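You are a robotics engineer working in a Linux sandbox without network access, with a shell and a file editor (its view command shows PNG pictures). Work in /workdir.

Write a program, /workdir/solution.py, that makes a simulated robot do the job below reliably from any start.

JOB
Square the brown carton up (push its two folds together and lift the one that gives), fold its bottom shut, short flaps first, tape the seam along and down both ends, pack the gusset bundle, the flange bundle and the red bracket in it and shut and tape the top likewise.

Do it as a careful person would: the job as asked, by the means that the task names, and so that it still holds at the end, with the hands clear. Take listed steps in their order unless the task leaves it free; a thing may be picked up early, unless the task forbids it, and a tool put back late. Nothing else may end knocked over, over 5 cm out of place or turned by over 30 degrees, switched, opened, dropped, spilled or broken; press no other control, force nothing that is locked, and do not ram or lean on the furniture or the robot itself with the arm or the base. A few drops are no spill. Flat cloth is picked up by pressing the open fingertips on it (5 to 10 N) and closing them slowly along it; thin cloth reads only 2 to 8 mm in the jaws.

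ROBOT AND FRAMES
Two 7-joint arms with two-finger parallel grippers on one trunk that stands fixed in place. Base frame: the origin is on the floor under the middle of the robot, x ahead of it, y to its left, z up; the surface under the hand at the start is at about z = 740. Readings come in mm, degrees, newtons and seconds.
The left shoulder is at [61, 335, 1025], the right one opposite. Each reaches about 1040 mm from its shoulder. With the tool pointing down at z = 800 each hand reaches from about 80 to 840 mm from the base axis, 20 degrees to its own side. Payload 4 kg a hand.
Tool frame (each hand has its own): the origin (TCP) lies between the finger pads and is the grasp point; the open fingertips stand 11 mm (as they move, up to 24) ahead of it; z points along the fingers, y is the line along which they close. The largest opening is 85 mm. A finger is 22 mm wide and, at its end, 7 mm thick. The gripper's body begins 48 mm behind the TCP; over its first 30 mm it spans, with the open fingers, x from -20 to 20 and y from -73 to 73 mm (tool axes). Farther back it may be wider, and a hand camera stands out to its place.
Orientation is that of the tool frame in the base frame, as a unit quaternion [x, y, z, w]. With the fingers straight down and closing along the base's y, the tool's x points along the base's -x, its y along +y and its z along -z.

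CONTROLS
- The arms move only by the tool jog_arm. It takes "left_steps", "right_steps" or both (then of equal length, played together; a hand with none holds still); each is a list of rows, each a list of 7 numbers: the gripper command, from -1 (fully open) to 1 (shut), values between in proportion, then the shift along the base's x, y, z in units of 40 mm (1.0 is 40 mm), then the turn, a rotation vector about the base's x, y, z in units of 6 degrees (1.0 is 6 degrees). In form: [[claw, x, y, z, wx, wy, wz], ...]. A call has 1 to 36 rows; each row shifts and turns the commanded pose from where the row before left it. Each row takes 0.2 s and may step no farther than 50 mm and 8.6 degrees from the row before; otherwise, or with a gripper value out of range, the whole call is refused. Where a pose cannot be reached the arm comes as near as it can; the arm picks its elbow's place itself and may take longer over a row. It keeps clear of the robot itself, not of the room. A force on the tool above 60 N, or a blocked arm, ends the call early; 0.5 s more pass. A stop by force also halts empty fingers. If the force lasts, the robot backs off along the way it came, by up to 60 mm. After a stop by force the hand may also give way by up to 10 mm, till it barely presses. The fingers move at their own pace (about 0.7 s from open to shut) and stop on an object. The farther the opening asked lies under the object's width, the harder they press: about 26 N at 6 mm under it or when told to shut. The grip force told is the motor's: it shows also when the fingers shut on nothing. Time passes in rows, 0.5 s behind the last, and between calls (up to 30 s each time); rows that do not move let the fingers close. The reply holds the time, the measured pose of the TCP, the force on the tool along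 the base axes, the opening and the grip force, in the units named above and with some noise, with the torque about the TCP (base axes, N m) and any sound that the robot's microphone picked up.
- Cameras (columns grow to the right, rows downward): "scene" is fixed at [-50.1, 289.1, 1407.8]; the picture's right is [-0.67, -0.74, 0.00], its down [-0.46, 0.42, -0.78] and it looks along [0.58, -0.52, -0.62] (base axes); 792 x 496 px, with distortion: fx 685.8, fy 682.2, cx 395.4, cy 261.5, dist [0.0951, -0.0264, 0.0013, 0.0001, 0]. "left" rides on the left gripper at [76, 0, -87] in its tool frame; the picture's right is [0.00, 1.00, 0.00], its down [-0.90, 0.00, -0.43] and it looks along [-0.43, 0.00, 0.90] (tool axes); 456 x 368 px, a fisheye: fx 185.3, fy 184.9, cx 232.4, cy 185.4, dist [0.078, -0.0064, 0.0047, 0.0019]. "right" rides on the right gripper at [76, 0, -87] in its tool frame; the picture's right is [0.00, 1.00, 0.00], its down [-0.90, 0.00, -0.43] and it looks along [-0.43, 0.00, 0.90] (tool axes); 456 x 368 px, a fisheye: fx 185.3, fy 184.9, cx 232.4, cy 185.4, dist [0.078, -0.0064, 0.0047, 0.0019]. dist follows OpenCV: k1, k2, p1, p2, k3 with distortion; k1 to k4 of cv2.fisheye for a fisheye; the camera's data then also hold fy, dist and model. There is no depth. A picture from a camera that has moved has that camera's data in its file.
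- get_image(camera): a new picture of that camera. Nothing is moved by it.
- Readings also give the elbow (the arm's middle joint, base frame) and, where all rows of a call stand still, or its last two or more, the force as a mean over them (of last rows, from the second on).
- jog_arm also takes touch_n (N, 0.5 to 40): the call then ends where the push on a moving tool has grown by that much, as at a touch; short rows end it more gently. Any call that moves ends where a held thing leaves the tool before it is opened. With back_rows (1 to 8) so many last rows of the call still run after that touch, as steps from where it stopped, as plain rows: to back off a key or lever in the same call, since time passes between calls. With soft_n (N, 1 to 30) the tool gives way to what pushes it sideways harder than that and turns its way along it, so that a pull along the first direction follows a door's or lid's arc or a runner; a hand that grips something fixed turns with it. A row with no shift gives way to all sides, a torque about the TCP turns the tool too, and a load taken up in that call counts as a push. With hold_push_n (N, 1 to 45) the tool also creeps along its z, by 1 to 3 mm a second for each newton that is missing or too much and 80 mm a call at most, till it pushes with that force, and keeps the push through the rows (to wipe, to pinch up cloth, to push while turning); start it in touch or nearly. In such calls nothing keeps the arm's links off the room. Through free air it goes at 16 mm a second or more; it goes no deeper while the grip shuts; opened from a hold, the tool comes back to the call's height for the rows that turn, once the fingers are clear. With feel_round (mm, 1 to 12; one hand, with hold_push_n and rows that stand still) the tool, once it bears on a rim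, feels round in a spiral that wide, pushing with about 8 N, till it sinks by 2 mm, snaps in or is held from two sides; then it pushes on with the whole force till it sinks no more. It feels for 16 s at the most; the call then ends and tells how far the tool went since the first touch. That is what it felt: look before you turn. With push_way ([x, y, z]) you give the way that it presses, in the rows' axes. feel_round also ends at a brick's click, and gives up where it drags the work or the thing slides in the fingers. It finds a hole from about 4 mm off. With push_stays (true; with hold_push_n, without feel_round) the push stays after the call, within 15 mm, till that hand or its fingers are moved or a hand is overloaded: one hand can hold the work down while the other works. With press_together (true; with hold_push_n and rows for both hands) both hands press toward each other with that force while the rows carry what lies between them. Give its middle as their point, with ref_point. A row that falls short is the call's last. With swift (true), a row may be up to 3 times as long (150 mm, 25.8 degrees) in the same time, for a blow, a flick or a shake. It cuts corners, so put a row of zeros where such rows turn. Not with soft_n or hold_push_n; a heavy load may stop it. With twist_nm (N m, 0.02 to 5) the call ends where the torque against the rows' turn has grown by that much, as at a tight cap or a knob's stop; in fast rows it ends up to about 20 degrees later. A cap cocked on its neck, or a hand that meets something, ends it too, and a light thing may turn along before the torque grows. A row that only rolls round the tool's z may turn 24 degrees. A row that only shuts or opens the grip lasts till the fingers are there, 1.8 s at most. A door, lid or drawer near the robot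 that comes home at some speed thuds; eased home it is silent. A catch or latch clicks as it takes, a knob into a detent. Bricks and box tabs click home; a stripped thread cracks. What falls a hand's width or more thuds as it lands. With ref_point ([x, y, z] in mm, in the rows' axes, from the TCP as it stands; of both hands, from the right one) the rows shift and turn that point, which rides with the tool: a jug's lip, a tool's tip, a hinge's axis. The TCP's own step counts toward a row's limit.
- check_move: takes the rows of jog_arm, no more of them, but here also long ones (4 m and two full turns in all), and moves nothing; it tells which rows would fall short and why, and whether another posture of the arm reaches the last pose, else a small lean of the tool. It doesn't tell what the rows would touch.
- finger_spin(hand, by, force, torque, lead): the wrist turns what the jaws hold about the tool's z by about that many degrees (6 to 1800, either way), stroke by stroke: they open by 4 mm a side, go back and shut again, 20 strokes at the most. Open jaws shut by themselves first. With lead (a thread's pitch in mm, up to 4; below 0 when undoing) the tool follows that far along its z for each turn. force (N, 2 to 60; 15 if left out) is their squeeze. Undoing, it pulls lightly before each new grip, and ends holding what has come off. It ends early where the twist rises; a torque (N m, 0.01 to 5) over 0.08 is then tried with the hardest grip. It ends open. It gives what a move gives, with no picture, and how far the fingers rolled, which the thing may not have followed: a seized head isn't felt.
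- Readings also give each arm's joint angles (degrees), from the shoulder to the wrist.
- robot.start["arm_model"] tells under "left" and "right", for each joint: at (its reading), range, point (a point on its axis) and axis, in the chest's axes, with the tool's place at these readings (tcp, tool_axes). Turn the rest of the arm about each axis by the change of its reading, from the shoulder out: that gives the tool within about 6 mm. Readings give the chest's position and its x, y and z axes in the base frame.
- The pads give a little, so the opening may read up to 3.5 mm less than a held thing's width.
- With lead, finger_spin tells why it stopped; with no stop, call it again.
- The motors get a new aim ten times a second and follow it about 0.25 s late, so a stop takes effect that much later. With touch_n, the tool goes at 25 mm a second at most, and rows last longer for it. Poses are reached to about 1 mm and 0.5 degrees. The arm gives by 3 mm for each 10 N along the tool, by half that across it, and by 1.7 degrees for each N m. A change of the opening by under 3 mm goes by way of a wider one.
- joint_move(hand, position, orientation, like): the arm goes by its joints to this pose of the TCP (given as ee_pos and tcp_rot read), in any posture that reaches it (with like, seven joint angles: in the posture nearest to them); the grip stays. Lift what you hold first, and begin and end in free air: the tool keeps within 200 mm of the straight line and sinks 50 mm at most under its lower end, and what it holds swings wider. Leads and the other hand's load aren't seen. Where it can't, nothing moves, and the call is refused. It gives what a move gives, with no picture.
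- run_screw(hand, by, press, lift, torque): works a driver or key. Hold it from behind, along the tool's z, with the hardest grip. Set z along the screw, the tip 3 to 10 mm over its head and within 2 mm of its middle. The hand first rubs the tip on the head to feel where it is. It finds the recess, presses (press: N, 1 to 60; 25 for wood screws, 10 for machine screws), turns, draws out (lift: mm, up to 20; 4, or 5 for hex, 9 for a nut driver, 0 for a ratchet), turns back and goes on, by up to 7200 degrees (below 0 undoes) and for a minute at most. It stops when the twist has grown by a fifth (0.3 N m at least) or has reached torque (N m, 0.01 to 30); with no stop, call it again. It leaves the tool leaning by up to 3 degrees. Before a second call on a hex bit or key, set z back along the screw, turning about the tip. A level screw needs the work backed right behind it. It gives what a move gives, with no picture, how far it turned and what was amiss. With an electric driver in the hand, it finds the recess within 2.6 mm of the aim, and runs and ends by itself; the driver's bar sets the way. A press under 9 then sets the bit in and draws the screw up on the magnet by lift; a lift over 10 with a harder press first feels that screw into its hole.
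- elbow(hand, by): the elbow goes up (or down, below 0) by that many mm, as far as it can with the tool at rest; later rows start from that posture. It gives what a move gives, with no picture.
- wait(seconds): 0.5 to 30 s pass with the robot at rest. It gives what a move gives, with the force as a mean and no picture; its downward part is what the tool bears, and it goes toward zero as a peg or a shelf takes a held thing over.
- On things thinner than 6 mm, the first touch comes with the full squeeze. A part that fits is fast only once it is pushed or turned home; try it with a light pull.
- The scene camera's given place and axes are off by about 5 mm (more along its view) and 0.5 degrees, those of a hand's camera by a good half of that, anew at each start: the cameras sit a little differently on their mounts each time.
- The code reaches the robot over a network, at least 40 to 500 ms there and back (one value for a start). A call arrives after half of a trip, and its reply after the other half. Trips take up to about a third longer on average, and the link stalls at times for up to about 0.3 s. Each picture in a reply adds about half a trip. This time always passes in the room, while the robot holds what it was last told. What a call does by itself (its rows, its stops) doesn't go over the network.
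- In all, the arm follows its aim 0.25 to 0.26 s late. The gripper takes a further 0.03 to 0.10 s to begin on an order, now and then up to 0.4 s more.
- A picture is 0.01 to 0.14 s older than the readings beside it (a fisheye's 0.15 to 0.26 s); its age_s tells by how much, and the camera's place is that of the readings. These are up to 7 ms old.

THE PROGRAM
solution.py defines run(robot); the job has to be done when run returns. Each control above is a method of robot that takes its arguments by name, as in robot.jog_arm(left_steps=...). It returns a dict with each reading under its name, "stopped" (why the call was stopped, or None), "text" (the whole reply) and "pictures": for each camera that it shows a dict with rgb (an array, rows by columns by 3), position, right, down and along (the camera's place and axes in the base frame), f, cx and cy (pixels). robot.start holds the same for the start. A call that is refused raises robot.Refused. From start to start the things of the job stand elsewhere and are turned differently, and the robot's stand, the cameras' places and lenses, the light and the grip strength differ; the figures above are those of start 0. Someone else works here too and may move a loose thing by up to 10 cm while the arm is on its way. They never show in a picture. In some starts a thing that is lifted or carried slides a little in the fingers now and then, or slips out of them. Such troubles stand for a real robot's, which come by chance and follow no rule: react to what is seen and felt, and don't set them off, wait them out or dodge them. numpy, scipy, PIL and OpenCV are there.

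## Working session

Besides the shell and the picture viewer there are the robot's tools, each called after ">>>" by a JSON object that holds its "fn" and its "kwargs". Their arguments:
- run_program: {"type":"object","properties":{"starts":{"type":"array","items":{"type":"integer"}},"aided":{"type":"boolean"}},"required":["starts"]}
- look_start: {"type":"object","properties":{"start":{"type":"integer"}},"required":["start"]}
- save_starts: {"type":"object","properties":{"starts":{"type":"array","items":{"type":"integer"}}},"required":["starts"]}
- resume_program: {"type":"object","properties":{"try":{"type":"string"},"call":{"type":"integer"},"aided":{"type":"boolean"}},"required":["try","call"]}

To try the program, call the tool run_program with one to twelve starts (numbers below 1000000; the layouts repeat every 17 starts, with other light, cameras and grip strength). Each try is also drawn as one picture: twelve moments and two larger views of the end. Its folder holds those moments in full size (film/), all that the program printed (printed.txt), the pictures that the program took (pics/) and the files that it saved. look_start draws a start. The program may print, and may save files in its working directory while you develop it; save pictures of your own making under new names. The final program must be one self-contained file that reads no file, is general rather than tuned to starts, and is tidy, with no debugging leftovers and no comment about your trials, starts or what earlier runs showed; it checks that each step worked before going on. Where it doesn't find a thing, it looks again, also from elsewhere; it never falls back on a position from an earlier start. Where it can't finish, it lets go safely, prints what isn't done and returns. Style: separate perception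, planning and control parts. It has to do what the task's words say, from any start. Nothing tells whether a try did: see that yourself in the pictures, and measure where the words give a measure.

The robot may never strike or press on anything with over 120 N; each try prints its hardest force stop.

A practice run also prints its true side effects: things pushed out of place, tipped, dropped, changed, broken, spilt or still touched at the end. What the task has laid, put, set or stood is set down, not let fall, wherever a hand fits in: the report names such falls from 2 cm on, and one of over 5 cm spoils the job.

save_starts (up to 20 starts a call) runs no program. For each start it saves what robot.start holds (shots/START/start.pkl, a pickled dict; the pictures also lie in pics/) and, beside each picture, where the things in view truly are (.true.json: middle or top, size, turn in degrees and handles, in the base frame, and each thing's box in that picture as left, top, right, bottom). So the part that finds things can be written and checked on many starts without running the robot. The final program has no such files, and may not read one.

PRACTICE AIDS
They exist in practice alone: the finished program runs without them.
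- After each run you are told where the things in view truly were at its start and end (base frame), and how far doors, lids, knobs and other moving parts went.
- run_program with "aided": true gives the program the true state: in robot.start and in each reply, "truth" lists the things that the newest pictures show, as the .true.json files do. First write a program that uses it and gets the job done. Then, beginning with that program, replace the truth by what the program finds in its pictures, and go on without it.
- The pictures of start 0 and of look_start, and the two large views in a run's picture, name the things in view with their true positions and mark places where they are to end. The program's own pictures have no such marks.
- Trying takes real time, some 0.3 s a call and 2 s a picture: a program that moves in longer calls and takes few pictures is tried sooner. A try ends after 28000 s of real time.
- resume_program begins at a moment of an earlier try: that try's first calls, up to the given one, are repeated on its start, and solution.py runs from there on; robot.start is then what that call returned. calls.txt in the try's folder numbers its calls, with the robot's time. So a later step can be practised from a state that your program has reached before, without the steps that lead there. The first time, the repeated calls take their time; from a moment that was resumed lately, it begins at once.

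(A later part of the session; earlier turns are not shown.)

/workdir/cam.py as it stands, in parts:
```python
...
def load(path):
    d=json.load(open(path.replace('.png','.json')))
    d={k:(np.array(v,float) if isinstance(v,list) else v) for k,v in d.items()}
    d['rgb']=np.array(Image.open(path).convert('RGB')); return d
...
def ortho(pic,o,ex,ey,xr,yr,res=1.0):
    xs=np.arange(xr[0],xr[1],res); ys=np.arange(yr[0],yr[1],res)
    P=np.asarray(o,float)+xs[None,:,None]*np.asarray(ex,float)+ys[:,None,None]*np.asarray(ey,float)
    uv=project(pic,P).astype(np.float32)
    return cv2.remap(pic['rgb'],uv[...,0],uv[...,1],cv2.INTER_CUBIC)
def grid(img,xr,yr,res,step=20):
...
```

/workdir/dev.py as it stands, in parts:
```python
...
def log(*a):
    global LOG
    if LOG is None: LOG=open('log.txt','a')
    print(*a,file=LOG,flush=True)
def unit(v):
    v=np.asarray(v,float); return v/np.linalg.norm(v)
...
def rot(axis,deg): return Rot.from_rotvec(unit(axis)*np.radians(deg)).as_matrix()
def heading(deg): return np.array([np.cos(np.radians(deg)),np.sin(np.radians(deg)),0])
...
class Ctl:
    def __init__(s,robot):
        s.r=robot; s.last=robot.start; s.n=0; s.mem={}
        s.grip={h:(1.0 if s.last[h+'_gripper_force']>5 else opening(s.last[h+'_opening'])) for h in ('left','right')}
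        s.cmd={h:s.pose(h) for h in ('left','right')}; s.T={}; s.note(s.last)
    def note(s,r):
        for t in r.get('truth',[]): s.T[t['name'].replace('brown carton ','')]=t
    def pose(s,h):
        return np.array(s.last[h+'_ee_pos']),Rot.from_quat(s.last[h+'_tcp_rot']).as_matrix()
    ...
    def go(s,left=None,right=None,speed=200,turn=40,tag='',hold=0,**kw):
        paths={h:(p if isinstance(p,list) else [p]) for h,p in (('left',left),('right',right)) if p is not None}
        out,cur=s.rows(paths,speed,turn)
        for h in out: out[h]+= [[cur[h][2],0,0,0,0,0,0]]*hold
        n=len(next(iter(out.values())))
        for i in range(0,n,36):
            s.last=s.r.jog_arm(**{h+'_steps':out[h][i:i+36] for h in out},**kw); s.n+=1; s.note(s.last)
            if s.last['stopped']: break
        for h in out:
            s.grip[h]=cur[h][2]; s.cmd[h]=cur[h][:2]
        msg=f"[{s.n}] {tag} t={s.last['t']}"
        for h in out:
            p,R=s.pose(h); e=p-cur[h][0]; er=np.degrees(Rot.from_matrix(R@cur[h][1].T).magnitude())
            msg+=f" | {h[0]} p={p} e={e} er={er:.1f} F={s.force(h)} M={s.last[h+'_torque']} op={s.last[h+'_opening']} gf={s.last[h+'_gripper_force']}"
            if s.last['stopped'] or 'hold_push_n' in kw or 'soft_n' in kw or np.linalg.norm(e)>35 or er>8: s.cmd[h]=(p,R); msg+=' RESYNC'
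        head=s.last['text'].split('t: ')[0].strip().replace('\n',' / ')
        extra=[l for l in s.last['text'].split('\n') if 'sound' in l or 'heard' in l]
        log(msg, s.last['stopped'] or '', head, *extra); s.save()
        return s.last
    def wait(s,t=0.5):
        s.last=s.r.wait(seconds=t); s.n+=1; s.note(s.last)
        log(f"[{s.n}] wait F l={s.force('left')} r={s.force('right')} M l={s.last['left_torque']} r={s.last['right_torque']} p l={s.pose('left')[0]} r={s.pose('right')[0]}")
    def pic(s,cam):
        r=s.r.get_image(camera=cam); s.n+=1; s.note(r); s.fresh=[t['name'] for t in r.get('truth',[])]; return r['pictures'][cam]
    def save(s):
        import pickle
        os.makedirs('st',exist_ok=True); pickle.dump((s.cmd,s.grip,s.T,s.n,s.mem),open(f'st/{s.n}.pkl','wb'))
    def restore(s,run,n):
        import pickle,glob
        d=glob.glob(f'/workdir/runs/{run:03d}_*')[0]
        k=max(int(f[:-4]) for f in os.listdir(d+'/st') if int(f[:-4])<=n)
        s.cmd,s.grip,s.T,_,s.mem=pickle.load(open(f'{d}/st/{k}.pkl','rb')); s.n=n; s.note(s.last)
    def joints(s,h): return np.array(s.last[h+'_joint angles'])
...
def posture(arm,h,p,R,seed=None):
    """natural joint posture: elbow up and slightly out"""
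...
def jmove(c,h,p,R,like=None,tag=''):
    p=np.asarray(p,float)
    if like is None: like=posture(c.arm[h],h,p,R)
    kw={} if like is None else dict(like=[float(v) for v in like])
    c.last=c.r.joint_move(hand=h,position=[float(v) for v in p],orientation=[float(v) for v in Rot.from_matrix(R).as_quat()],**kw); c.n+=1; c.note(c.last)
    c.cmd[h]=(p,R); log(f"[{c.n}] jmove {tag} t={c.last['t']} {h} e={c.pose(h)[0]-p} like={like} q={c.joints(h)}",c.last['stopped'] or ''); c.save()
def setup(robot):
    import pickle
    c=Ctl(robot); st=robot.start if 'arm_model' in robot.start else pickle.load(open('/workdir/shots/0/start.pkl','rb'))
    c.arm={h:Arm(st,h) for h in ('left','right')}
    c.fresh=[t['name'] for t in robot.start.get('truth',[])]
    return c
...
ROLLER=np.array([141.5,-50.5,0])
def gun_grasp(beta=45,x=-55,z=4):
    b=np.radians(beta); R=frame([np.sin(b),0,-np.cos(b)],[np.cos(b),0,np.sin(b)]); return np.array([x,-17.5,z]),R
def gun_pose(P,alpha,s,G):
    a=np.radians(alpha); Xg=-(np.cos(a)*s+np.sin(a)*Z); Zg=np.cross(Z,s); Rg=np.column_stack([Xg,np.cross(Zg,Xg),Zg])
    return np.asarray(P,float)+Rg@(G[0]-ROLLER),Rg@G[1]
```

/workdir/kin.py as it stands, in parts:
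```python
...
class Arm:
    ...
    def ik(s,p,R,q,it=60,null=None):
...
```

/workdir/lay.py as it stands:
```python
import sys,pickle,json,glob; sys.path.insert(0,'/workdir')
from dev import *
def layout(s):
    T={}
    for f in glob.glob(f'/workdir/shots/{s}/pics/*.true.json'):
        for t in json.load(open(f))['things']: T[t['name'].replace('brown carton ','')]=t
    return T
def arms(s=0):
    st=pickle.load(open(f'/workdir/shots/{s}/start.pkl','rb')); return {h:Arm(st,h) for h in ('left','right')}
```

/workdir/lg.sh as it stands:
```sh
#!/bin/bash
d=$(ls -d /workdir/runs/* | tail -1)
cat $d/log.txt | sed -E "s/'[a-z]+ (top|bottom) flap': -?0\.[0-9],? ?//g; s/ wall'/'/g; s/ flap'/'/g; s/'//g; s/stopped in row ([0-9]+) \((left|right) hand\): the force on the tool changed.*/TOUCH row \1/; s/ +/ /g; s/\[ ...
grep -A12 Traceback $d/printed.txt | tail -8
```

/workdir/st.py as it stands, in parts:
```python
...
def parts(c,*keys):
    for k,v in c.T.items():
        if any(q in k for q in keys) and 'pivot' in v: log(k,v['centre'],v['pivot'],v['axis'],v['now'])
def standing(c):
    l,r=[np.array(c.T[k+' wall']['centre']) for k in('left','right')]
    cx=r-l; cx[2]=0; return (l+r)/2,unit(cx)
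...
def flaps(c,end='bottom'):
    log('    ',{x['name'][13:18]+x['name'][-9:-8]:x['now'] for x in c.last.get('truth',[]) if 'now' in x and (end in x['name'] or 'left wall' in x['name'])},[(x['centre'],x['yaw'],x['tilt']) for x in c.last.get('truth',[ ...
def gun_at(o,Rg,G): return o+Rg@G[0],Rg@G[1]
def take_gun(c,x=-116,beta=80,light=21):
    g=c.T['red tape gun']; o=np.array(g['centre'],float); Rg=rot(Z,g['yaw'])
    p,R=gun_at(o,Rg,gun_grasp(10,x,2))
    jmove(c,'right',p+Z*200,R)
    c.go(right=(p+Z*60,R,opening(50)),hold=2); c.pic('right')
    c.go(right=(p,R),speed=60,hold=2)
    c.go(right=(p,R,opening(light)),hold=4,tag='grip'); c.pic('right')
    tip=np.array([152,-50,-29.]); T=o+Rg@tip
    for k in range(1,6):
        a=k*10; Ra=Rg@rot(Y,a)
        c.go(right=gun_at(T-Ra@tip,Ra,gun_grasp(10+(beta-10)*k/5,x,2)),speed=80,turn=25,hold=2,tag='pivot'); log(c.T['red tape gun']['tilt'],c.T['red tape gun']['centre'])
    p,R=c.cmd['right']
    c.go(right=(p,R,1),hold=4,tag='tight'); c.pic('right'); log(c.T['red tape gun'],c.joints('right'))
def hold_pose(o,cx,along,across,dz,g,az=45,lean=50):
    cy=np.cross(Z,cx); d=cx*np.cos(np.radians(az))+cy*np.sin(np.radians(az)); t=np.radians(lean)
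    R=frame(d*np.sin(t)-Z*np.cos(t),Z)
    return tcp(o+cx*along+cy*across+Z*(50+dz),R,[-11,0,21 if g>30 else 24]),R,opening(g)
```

View /workdir/v/m.png

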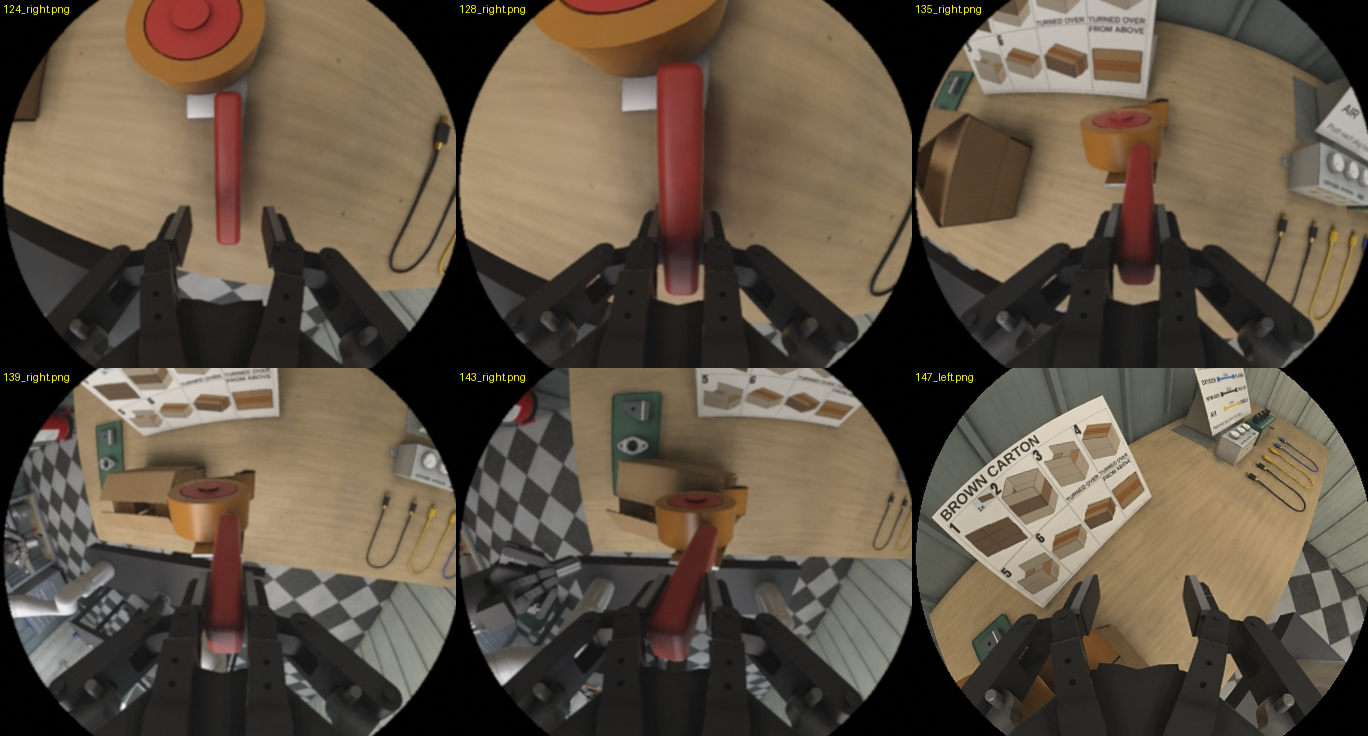

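```bash
cd /workdir && python3 -c "
from cam import *
from lay import *
import cv2
T=layout(2); g=T['red tape gun']; print(g)
o=np.array(g['centre'],float); ex=heading(g['yaw']); ey=np.cross(Z,ex)
ims=[]
for f in ['004','009']:
    p=load(f'runs/008_start2/pics/{f}_right.png'); print(p['position'])
    for z in (795,745):
        oo=o.copy(); oo[2]=z
        im=ortho(p,oo,ex,-ey,(-170,180),(-90,90),0.5); ims.append(grid(im,(-170,180),(-90,90),0.5))
Image.fromarray(np.vstack([np.hstack(ims[:2]),np.hstack(ims[2:])])).save('v/m.png')
"
```

```text
{'name': 'red tape gun', 'centre': [526.0, -538.0, 769.0], 'size': [307.0, 125.0, 58.0], 'yaw': -27.0, 'tilt': 0, 'foot_top_z': [740.0, 798.0], 'handles': [[435.0, -510.0, 769.0]], 'box': [0, 164, 10, 201]}
[ 461.3 -525.3  937.6]
[ 462.2 -524.   888.4]
```

View /workdir/v/m.png

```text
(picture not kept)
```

```bash
cd /workdir && cat > sweep.py <<'E'
from lay import *
from st import *
A=arms(10)
def path(o,s,G,top,a0=90,a1=90,a2=40):
    P=[(o+s*250+Z*(top+75),70),(o+Z*(top+75),80),(o-s*150+Z*(top+75),a0),(o-s*126+Z*(top-55),a0),(o-s*126+Z*top,a0),(o-s*110+Z*(top+12),a1),(o+Z*(top+12),a1),(o+s*110+Z*(top+12),60),(o+s*126+Z*top,a2),(o+s*126+Z*(top-55),a2),(o+s*126+Z*(top-55),a2+25)]
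    return [gun_pose(p,a,s,G) for p,a in P]
for beta,x in [(80,-116),(100,-116),(110,-116),(120,-116),(135,-60)]:
  for top in (914,):
    G=gun_grasp(beta,x,2); o=np.array([457,-140,0.]); s=heading(-90)
    Q=[];q=None
    for p,R in path(o,s,G,top,a0=110):
        if q is None: q=posture(A['right'],'right',p,R)
        if q is None: Q.append([np.nan]*7); continue
        q,e=A['right'].ik(p,R,q); Q.append(q if e<2e-3 else [np.nan]*7)
    Q=np.array(Q); print(beta,x,top,'fails',int(np.isnan(Q[:,0]).sum()),'min',np.nanmin(Q,0).round(),'max',np.nanmax(Q,0).round())
E
python3 sweep.py
python3 - <<'E'
import re
s=open('/workdir/dev.py').read()
s=s.replace("""        log(msg, s.last['stopped'] or '', head, *extra); s.save()
""","""        log(msg, s.last['stopped'] or '', head, *extra); s.save()
        if s.strict and ('short' in head or (s.last['stopped'] and 'touch_n' not in kw and 'left the tool' not in str(s.last['stopped']))): raise RuntimeError('stopped')
""").replace("s.n=0; s.mem={}","s.n=0; s.mem={}; s.strict=True")
open('/workdir/dev.py','w').write(s)
s=open('/workdir/st.py').read()
s=s.replace("def take_gun(c,x=-116,beta=80,light=21):","def take_gun(c,x=-116,beta=80,light=21,pitch=50):").replace("""    for k in range(1,6):
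        a=k*10; Ra=Rg@rot(Y,a)
        c.go(right=gun_at(T-Ra@tip,Ra,gun_grasp(10+(beta-10)*k/5,x,2))""","""    n=pitch//10
    for k in range(1,n+1):
        a=k*10; Ra=Rg@rot(Y,a)
        c.go(right=gun_at(T-Ra@tip,Ra,gun_grasp(10+(beta-10)*k/n,x,2))""")
open('/workdir/st.py','w').write(s)
E
cat runs/024_start10/log.txt | cut -c1-330 | head -40
```

```text
80 -116 914 fails 6 min [-47.  24. -22.  42. -26. 100. -35.] max [ 17.  42. -19.  72.   6. 117.  33.]
100 -116 914 fails 7 min [ -60.   15. -152.   56.  -14.   98.  -65.] max [-13.  98. -31.  91.  62. 113.  16.]
110 -116 914 fails 9 min [-56.   7. -62.  68. -23.  85. -32.] max [-29.   9. -25.  70.   9.  96.  24.]
120 -116 914 fails 1 min [-100.  -47. -124.   40.  -32.   57.  -39.] max [-69.  76. -30. 110.  38.  96.  32.]
135 -60 914 fails 0 min [ -83.  -54. -104.   56.  -79.   25.  -36.] max [ 31.  29.  69. 135.  -1.  96.  93.]
[ 456.5 -142.5  864. ] [-0. -1.  0.]
[89]  t=212.2 | l p=[ 401.1  150.4 1098.7] e=[ 1.1  0.4 -1.3] er=0.3 F=[-0.1  0.3  0.4] M=[0.01, -0.03, -0.03] op=0.0 gf=28.6 | r p=[ 480.4 -449.  1098.7] e=[ 0.4  1.  -1.3] er=0.2 F=[ 0.1 -0.2  0.1] M=[0.01, 0.04, 0.01] op=0.2 gf=26.2  
[91] jmove  t=218.6 right e=[-0.1  0.  -0.2] like=[-79.1   9.3 -40.7 114.9  -2.3  51.9  53.3] q=[-75.9   8.7 -37.  115.1  -3.3  51.8  54.5] 
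[92]  t=220.4 | r p=[ 341.5 -529.5  829.2] e=[ 0.6  0.6 -1.8] er=0.1 F=[-0.2 -0.7  0.7] M=[-0.01, 0.01, -0.02] op=49.4 gf=0.1  
[94]  t=222.6 | r p=[ 341.8 -529.6  770.5] e=[ 0.9  0.5 -0.5] er=0.1 F=[ 0.3 -0.4  0. ] M=[0.01, 0.0, -0.02] op=49.4 gf=0.1  
[95] grip t=224.4 | r p=[ 341.9 -529.7  770.6] e=[ 1.   0.4 -0.4] er=0.1 F=[ 0.1 -0.6  0.8] M=[0.02, -0.01, -0.01] op=22.2 gf=3.6  
[97] pivot t=226.2 | r p=[ 349.8 -528.2  816.3] e=[-0.3 -0.2 -0.8] er=0.2 F=[-0.1  0.1 -1.9] M=[-0.16, 0.05, -0.02] op=22.2 gf=4.6  
10 [457.0, -485.0, 792.0]
[98] pivot t=227.8 | r p=[ 366.5 -523.6  860.4] e=[-0.5  0.5 -0.4] er=0.3 F=[-0.6 -0.2 -1.6] M=[-0.11, -0.03, 0.03] op=22.2 gf=4.7  
19 [471.0, -482.0, 815.0]
[99] pivot t=229.4 | r p=[ 390.4 -518.   901.7] e=[-0.6  0.6  0.9] er=0.2 F=[-1.4 -1.1 -1.3] M=[-0.16, 0.01, -0.02] op=22.2 gf=4.1  
29 [489.0, -479.0, 835.0]
[100] pivot t=231.0 | r p=[ 422.3 -511.1  937.4] e=[0.9 0.5 1.4] er=0.2 F=[ 0.2 -1.  -1.4] M=[-0.06, -0.01, 0.04] op=22.2 gf=4.3  
38 [511.0, -474.0, 852.0]
[101] pivot t=232.6 | r p=[ 456.4 -504.1  965.4] e=[-0.9 -0.8  0.2] er=0.2 F=[ 0.7 -0.3 -1.8] M=[-0.13, 0.06, 0.01] op=22.4 gf=5.4  
47 [534.0, -469.0, 866.0]
[102] tight t=234.5 | r p=[ 456.3 -503.9  965.6] e=[-1.  -0.6  0.4] er=0.3 F=[-0.5 -0.6 -0.8] M=[-0.08, -0.05, 0.04] op=21.9 gf=32.3  
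{'name': 'red tape gun', 'centre': [535.0, -469.0, 866.0], 'size': [307.0, 125.0, 58.0], 'yaw': 12.0, 'tilt': 47, 'foot_top_z': [733.0, 999.0], 'handles': [[476.0, -500.0, 934.0]]} [-86.9  21.  -59.  117.9  -6.7  29.3  51.6]
[104]  t=235.8 | r p=[ 458.1 -503.2 1015.7] e=[0.8 0.1 0.5] er=0.7 F=[ 0.5 -1.  -4. ] M=[-0.14, 0.4, 0.03] op=21.9 gf=31.8  
[105]  t=238.6 | r p=[ 479.  -445.5 1207.5] e=[ -1.9 -10.7 -29.8] er=6.2 F=[ 0.2 -0.9 -4.3] M=[-0.22, 0.07, 0.0] op=21.9 gf=32.3  
{'name': 'red tape gun', 'centre': [489.0, -398.0, 1085.0], 'size': [307.0, 125.0, 58.0], 'yaw': 61.0, 'tilt': 83, 'foot_top_z': [919.0, 1251.0], 'handles': [[477.0, -437.0, 1171.0]]} [-39.2  29.4 -38.4  44.1   5.4 117.2   7.1]
[107]  t=242.9 | r p=[ 453.4 -108.4 1225.6] e=[ -6.6 -13.6 -27.7] er=6.7 F=[ 0.2 -7.1  3.9] M=[-1.74, 0.31, 0.0] op=23.4 gf=34.4  
[  7.7  27.8 -39.4  41.9  10.5 114.9 -38.4]
[108]  t=245.0 | r p=[ 455.3  -50.5 1223.5] e=[  -9.3 -100.8  -28. ] er=7.1 F=[-1.2 -3.9  1.5] M=[-0.91, 0.1, -0.09] op=28.4 gf=32.6 RESYNC  
[ 25.7  31.5 -17.4  31.7   3.4 118.9 -38.3]
[109]  t=246.5 | r p=[ 456.6  -29.1 1208.2] e=[  -9.3 -123.6   96.3] er=13.3 F=[-0.2 -2.  -1. ] M=[-0.85, 0.05, -0.06] op=33.6 gf=31.0 RESYNC  
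[ 32.9  33.6  -4.9  29.9  -1.9 119.3 -37.6]
{'name': 'red tape gun', 'centre': [454.0, -39.0, 1081.0], 'size': [307.0, 125.0, 58.0], 'yaw': -82.0, 'tilt': 89, 'foot_top_z': [917.0, 1245.0], 'handles': [[451.0, -35.0, 1176.0]]}
[111] jmove  t=256.8 left e=[ 0.2 -0.3  0.2] like=[116.2   9.3  57.  114.4  20.9  12.8 -34.6] q=[114.7   9.   55.3 114.3  21.8  12.9 -35.3] 
[112]  t=258.6 | l p=[ 449.3 -188.1 1046.3] e=[0.7 2.8 0.4] er=0.0 F=[ 0.5 -0.3  0.8] M=[0.0, -0.01, 0.0] op=60.6 gf=0.1  
[114] hold 50 t=261.0 | l p=[ 448.4 -191.9  986.8] e=[-0.2 -1.   0.9] er=0.5 F=[ 0.  -2.8  1. ] M=[0.18, 0.0, 0.04] op=60.6 gf=0.1  
     {'rightt': 95.3, 'back t': 74.6, 'frontt': 52.9, 'left t': 95.6, 'left l': 92.4} [([357.0, 5.0, 886.0], -98.0, 89)]
[115] hold -12 t=263.4 | l p=[ 447.5 -194.   927.8] e=[-1.1 -3.1  3.9] er=0.6 F=[-0.4 -4.9  3.8] M=[0.4, -0.04, 0.02] op=60.6 gf=0.0  
     {'rightt': 95.3, 'back t': 68.6, 'frontt': 52.9, 'left t': 95.5} [([351.0, 39.0, 882.0], -102.0, 90)]
     {'rightt': 95.3, 'back t': 68.6, 'frontt': 52.9, 'left t': 95.5} [([351.0, 39.0, 882.0], -102.0, 90)]
```

```bash
cd /workdir && cat > sweep.py <<'E'
from st import *
def feas(p,R,h='right'):
    sh=np.array([60,335 if h=='left' else -335,1025.]); w=p-R[:,2]*309.5; v=w-sh; D=np.linalg.norm(v); u=v/D
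    if not 150<D<734: return D,999
    a=(421**2-314**2+D*D)/(2*D); r=np.sqrt(max(421**2-a*a,0)); up=unit(Z-u*u[2])
    e=sh+u*a+up*r
    return D,np.degrees(np.arccos(unit(w-e)@R[:,2]))
def path(o,s,G,top,a0=90,a1=90,a2=40):
    P=[(o+s*250+Z*(top+75),70),(o+Z*(top+75),70),(o-s*150+Z*(top+75),70),(o-s*126+Z*(top-55),a0),(o-s*126+Z*top,a0),(o-s*110+Z*(top+12),a1),(o+Z*(top+12),a1),(o+s*110+Z*(top+12),60),(o+s*126+Z*top,a2),(o+s*126+Z*(top-55),a2),(o+s*126+Z*(top-55),a2+25)]
    return [gun_pose(p,a,s,G) for p,a in P]
if __name__=='__main__':
  for beta,x in [(100,-116),(110,-116),(120,-116),(135,-116),(135,-60)]:
    for y in (-140,-220):
      for a0 in (90,120):
        G=gun_grasp(beta,x,2); o=np.array([457,y,0.]); s=heading(-90)
        F=np.array([feas(*q) for q in path(o,s,G,914,a0=a0)])
        print(beta,x,y,a0,'D',F[:,0].round(),'J6',F[:,1].round())
E
python3 sweep.py | tr -d '.'
```

```text
100 -116 -140 90 D [648 612 638 634 669 669 621 558 558 533 516] J6 [108  93  89  86  97  98  92  92 100  94  80]
100 -116 -140 120 D [648 612 638 781 804 669 621 558 558 533 516] J6 [108  93  89 999 999  98  92  92 100  94  80]
100 -116 -220 90 D [679 612 619 593 631 633 596 587 610 587 543] J6 [115  97  90  81  92  93  89  98 108 102  86]
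100 -116 -220 120 D [679 612 619 718 743 633 596 587 610 587 543] J6 [115  97  90 119 999  93  89  98 108 102  86]
110 -116 -140 90 D [609 573 602 598 634 634 583 515 516 489 472] J6 [97 80 76 75 85 86 80 82 93 86 70]
110 -116 -140 120 D [609 573 602 749 772 634 583 515 516 489 472] J6 [ 97  80  76 999 999  86  80  82  93  86  70]
110 -116 -220 90 D [642 573 582 554 594 595 557 546 570 547 500] J6 [103  85  77  70  80  81  77  88 100  94  76]
110 -116 -220 120 D [642 573 582 683 709 595 557 546 570 547 500] J6 [103  85  77 105 114  81  77  88 100  94  76]
120 -116 -140 90 D [567 531 564 561 597 597 542 470 470 443 424] J6 [86 66 64 66 75 76 70 72 85 80 59]
120 -116 -140 120 D [567 531 564 713 736 597 542 470 470 443 424] J6 [ 86  66  64 107 999  76  70  72  85  80  59]
120 -116 -220 90 D [600 530 542 514 554 555 513 501 526 502 454] J6 [92 72 64 61 70 71 66 80 92 87 67]
120 -116 -220 120 D [600 530 542 646 671 555 513 501 526 502 454] J6 [ 92  72  64  94 102  71  66  80  92  87  67]
135 -116 -140 90 D [496 464 507 504 540 538 476 396 396 368 348] J6 [72 45 51 58 65 65 58 58 77 73 46]
135 -116 -140 120 D [496 464 507 656 678 538 476 396 396 368 348] J6 [72 45 51 91 96 65 58 58 77 73 46]
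135 -116 -220 90 D [532 460 479 451 491 491 444 428 455 431 379] J6 [79 51 47 52 60 60 51 68 83 78 57]
135 -116 -220 120 D [532 460 479 586 610 491 444 428 455 431 379] J6 [79 51 47 83 88 60 51 68 83 78 57]
135 -60 -140 90 D [445 420 473 472 503 500 433 348 347 321 302] J6 [64 36 44 52 58 58 50 48 70 67 36]
135 -60 -140 120 D [445 420 473 615 634 500 433 348 347 321 302] J6 [64 36 44 83 88 58 50 48 70 67 36]
135 -60 -220 90 D [481 412 439 415 451 450 397 378 405 383 332] J6 [71 40 39 46 52 53 43 60 77 73 49]
135 -60 -220 120 D [481 412 439 544 564 450 397 378 405 383 332] J6 [71 40 39 76 81 53 43 60 77 73 49]
```

```bash
cd /workdir && cat > solution.py <<'E'
import sys; sys.path.insert(0,'/workdir')
from st import *
def run(robot):
    c=setup(robot); c.restore(21,88)
    o,cx=standing(c); log(o,cx)
    c.go(left=(np.array([400,150,1100.]),),right=(np.array([480,-450,1100.]),),hold=2); c.pic('scene')
    G=gun_grasp(113,-116,2)
    take_gun(c,beta=115,pitch=70)
    c.go(right=(c.cmd['right'][0]+Z*100,),speed=100); log(c.joints('right'))
    c.go(right=gun_pose(np.array([480,-400,995.]),75,cx,G),speed=120,turn=25,hold=3); c.pic('right'); log(c.T['red tape gun'],c.joints('right'))
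    c.go(right=gun_pose(o-cx*150+Z*130,75,cx,G),speed=120,turn=25,hold=3); log(c.joints('right'))
    c.go(right=gun_pose(o-cx*150+Z*0,90,cx,G),speed=120,turn=25,hold=3); log(c.joints('right'))
    c.pic('right'); log(c.T['red tape gun'])
    p,R,g=hold_pose(o,cx,55,0,110,60)
    jmove(c,'left',p+Z*40-X*100+Y*50,R)
    c.go(left=(p,R,g),hold=2); c.pic('left')
    for dz in (50,-12):
        c.go(left=hold_pose(o,cx,55,0,dz,60),speed=60,hold=3,tag=f'hold {dz}'); flaps(c)
    c.pic('scene'); flaps(c)
E
```

```text
(no output)
```

>>> {"fn": "resume_program", "kwargs": {"try": "021_start10", "call": 88, "aided": true}}

```text
start 10: the program ran to its end; ended at 268 s after 29 calls; force stops 0; side effects: pc carton back bottom is still touched; pc carton front bottom is still touched; pc gun is still touched; picture: runs/025_start10/film.png
truly, at the start (base frame, mm): brown carton middle [458.0, -94.0, 742.0], turned -76.0 degrees; gusset bundle middle [661.0, 126.0, 754.0], turned 86.0 degrees; brown carton inside top [417.0, -104.0, 818.0], turned -76.0 degrees; flange bundle middle [567.0, 133.0, 757.0], turned 86.0 degrees; red bracket middle [472.0, 140.0, 763.0], turned 86.0 degrees; brown carton back wall middle [494.0, -240.0, 751.0], turned to 178.0 degrees (shut 90.0, open 0.0); brown carton back bottom flap middle [410.0, -260.0, 751.0], turned to 0.0 degrees (shut 90.0, open 0.0); green goods tray middle [567.0, 133.0, 745.0], turned 86.0 degrees; brown carton back top flap middle [577.0, -219.0, 751.0], turned to 0.0 degrees (shut 90.0, open 0.0); brown carton front bottom flap middle [374.0, -115.0, 742.0], turned to 0.0 degrees (shut 90.0, open 0.0); carton leaflet middle [754.0, -243.0, 873.0], turned -85.0 degrees; brown carton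 left wall middle [449.0, -60.0, 748.0], turned to 2.0 degrees (shut 90.0, open 0.0); brown carton front top flap middle [542.0, -74.0, 742.0], turned to 0.0 degrees (shut 90.0, open 0.0); brown carton left bottom flap middle [369.0, -80.0, 748.0], turned to 0.0 degrees (shut 90.0, open 0.0); red tape gun middle [450.0, -487.0, 769.0], turned 13.0 degrees; brown carton left top flap middle [530.0, -40.0, 748.0], turned to 0.0 degrees (shut 90.0, open 0.0)
truly, at the end (base frame, mm): brown carton middle [393.0, -134.0, 864.0], turned -91.0 degrees; gusset bundle middle [661.0, 126.0, 754.0], turned 86.0 degrees; brown carton inside top [470.0, -135.0, 906.0], turned -91.0 degrees; flange bundle middle [567.0, 133.0, 757.0], turned 86.0 degrees; red bracket middle [472.0, 140.0, 763.0], turned 86.0 degrees; brown carton front bottom flap middle [425.0, -135.0, 933.0], turned to 56.6 degrees (shut 90.0, open 0.0); brown carton right bottom flap middle [470.0, -213.0, 904.0], turned to 95.9 degrees (shut 90.0, open 0.0); brown carton back bottom flap middle [514.0, -143.0, 932.0], turned to 58.1 degrees (shut 90.0, open 0.0); brown carton left bottom flap middle [469.0, -65.0, 904.0], turned to 95.7 degrees (shut 90.0, open 0.0); brown carton back wall middle [546.0, -143.0, 864.0], turned to 92.6 degrees (shut 90.0, open 0.0); red tape gun middle [475.0, 57.0, 989.0], turned -6.0 degrees; brown carton left wall middle [472.0, -27.0, 864.0], turned to 87.3 degrees (shut 90.0, open 0.0); brown carton right top flap middle [467.0, -250.0, 781.0], turned to -0.0 degrees (shut 90.0, open 0.0); brown carton front top flap middle [391.0, -134.0, 778.0], turned to -2.6 degrees (shut 90.0, open 0.0); brown carton left top flap middle [472.0, -27.0, 781.0], turned to -0.0 degrees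 (shut 90.0, open 0.0); carton leaflet middle [754.0, -243.0, 873.0], turned -85.0 degrees
truly, parts that move: brown carton back wall turns from 90 (shut) to 0 (open) degrees: 178 at the start, 89.4 to 178 on the way, 92.6 at the end; brown carton back bottom flap turns from 90 (shut) to 0 (open) degrees: 0 at the start, 0 to 58.1 on the way, 58.1 at the end; brown carton back top flap turns from 90 (shut) to 0 (open) degrees: 0 at the start, 0 to 0.8 on the way, 0.8 at the end; brown carton front bottom flap turns from 90 (shut) to 0 (open) degrees: 0 at the start, 0 to 56.6 on the way, 56.6 at the end; brown carton left wall turns from 90 (shut) to 0 (open) degrees: 2 at the start, 2 to 90.6 on the way, 87.3 at the end; brown carton front top flap turns from 90 (shut) to 0 (open) degrees: 0 at the start, -2.6 to 1.1 on the way, -2.6 at the end; brown carton left bottom flap turns from 90 (shut) to 0 (open) degrees: 0 at the start, 0 to 95.7 on the way, 95.7 at the end; brown carton left top flap turns from 90 (shut) to 0 (open) degrees: 0 at the start, 0 to 0 on the way, -0 at the end
```

```bash
cd /workdir && ./lg.sh 300 | tail -32
```

```text
[97] pivot t=226.3 | r p=[349.2 -528.4 816.1] e=[-0.9 -0.4 -1. ] er=0.3 F=[-0.5 0.6 -1.6] M=[-0.15, 0.05, 0.03] op=21.9 gf=4.8 
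10 [457.0, -485.0, 792.0]
[98] pivot t=227.9 | r p=[366.6 -523.8 861. ] e=[-0.4 0.3 0.2] er=0.3 F=[-0.1 0.5 -1.9] M=[-0.13, -0.02, 0.05] op=21.9 gf=4.2 
19 [471.0, -482.0, 814.0]
[99] pivot t=229.5 | r p=[390.8 -517.4 901.6] e=[-0.2 1.2 0.8] er=0.3 F=[0.2 0. -1.7] M=[-0.2, 0.06, -0.03] op=22.4 gf=4.7 
29 [490.0, -478.0, 834.0]
[100] pivot t=231.2 | r p=[421.6 -511.5 937.3] e=[0.2 0.1 1.3] er=0.2 F=[-0.4 0.3 -0.3] M=[-0.16, 0.07, 0.04] op=22.4 gf=4.9 
38 [511.0, -474.0, 852.0]
[101] pivot t=232.8 | r p=[456. -503.5 965.3] e=[-1.3 -0.2 0.1] er=0.4 F=[-0.1 0.3 -1.1] M=[-0.14, 0.05, 0.01] op=22.4 gf=4.4 
47 [536.0, -469.0, 866.0]
[102] pivot t=234.4 | r p=[498.2 -494.4 987.9] e=[0.6 -0.4 0.3] er=0.9 F=[-0.3 -0.5 -1. ] M=[-0.07, -0.01, 0.05] op=21.9 gf=4.2 RESYNC stopped in row 5 (right hand): the held thing left the tool; the commanded pose is now the measured one 
56 [565.0, -463.0, 877.0]
[103] pivot t=236.0 | r p=[541.4 -484.2 1001.2] e=[0.3 -0.3 -1.2] er=0.1 F=[0.7 -0.3 -3. ] M=[-0.08, 0.03, 0.03] op=22.6 gf=5.2 
63 [596.0, -456.0, 884.0]
[104] tight t=237.8 | r p=[541.7 -484.3 1001.6] e=[0.6 -0.4 -0.8] er=0.3 F=[0.1 0.5 -2.2] M=[-0.16, 0.03, 0.0] op=22.1 gf=32.8 
{name: red tape gun, centre: [596.0, -456.0, 884.0], size: [307.0, 125.0, 58.0], yaw: 11.0, tilt: 63, foot_top_z: [733.0, 1035.0], handles: [[559.0, -481.0, 967.0]]} [-85.2 28.9 -66.3 116.6 -9.3 15.6 51.6]
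[106] t=239.5 | r p=[540.6 -485.4 1101.9] e=[-0.5 -1.5 -0.5] er=0.5 F=[0.4 1.5 -4.8] M=[-0.15, 0.21, -0.02] op=22.1 gf=33.0 
[-94.8 20.1 -74.9 104.6 -13.3 34.7 48.8]
[107] t=242.3 | r p=[480.2 -436. 1252.2] e=[-0.7 -1.2 -0.1] er=0.1 F=[-0.6 0.3 -3.5] M=[-0.22, 0.03, -0.02] op=22.1 gf=33.2 
{name: red tape gun, centre: [493.0, -387.0, 1129.0], size: [307.0, 125.0, 58.0], yaw: 69.0, tilt: 85, foot_top_z: [963.0, 1295.0], handles: [[484.0, -426.0, 1215.0]]} [-79.3 13.2 -65.7 67.5 -7.1 87.4 10.4]
[109] t=247.1 | r p=[463.2 -27.6 1250.1] e=[1.1 -0.2 -1.2] er=0.3 F=[-0.3 0.5 -4.3] M=[-0.23, 0.03, 0.01] op=22.1 gf=32.5 
[-92.3 -22.5 -94.1 64.6 -32.5 85.8 -17.9]
[110] t=249.7 | r p=[463.6 41. 1120.1] e=[-0.6 0.7 -1.4] er=0.5 F=[-0.7 0.5 -4.7] M=[-0.04, 0.07, -0.03] op=22.1 gf=32.7 
[-90.9 -39. -98.2 69. -31.6 79.6 -20.8]
{name: red tape gun, centre: [475.0, 58.0, 989.0], size: [307.0, 125.0, 58.0], yaw: -4.0, tilt: 85, foot_top_z: [833.0, 1144.0], handles: [[467.0, 41.0, 1082.0]]}
[112] jmove t=261.1 left e=[0.6 0.1 0.3] like=[116.2 9.3 57. 114.4 20.9 12.8 -34.6] q=[113. 8.9 53.2 114. 23.8 13.6 -37.1] 
[113] t=262.5 | l p=[435.9 -185.1 1049.5] e=[-12.7 5.8 3.6] er=0.3 F=[-0.3 0. -0.4] M=[-0.05, 0.01, 0.01] op=60.5 gf=0.0 
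[115] hold 50 t=264.8 | l p=[437.5 -185.4 990.8] e=[-11.1 5.5 4.9] er=0.2 F=[0.9 -1.1 -0.3] M=[0.0, 0.0, -0.02] op=60.5 gf=0.0 
 {frontt: 53.3, rightt: 95.9, back t: 53.4, left t: 95.7, left l: 90.6} [([380.0, -141.0, 864.0], -92.0, 90)]
[116] hold -12 t=268.0 | l p=[443.4 -186.1 955.3] e=[-5.2 4.8 31.4] er=2.3 F=[-0.8 8.1 33. ] M=[0.26, -0.14, -0.23] op=62.8 gf=11.7 
 {frontt: 56.6, rightt: 95.9, back t: 58.1, left t: 95.7, left l: 87.3} [([393.0, -134.0, 864.0], -91.0, 90)]
 {frontt: 56.6, rightt: 95.9, back t: 58.1, left t: 95.7, left l: 87.3} [([393.0, -134.0, 864.0], -91.0, 90)]
```

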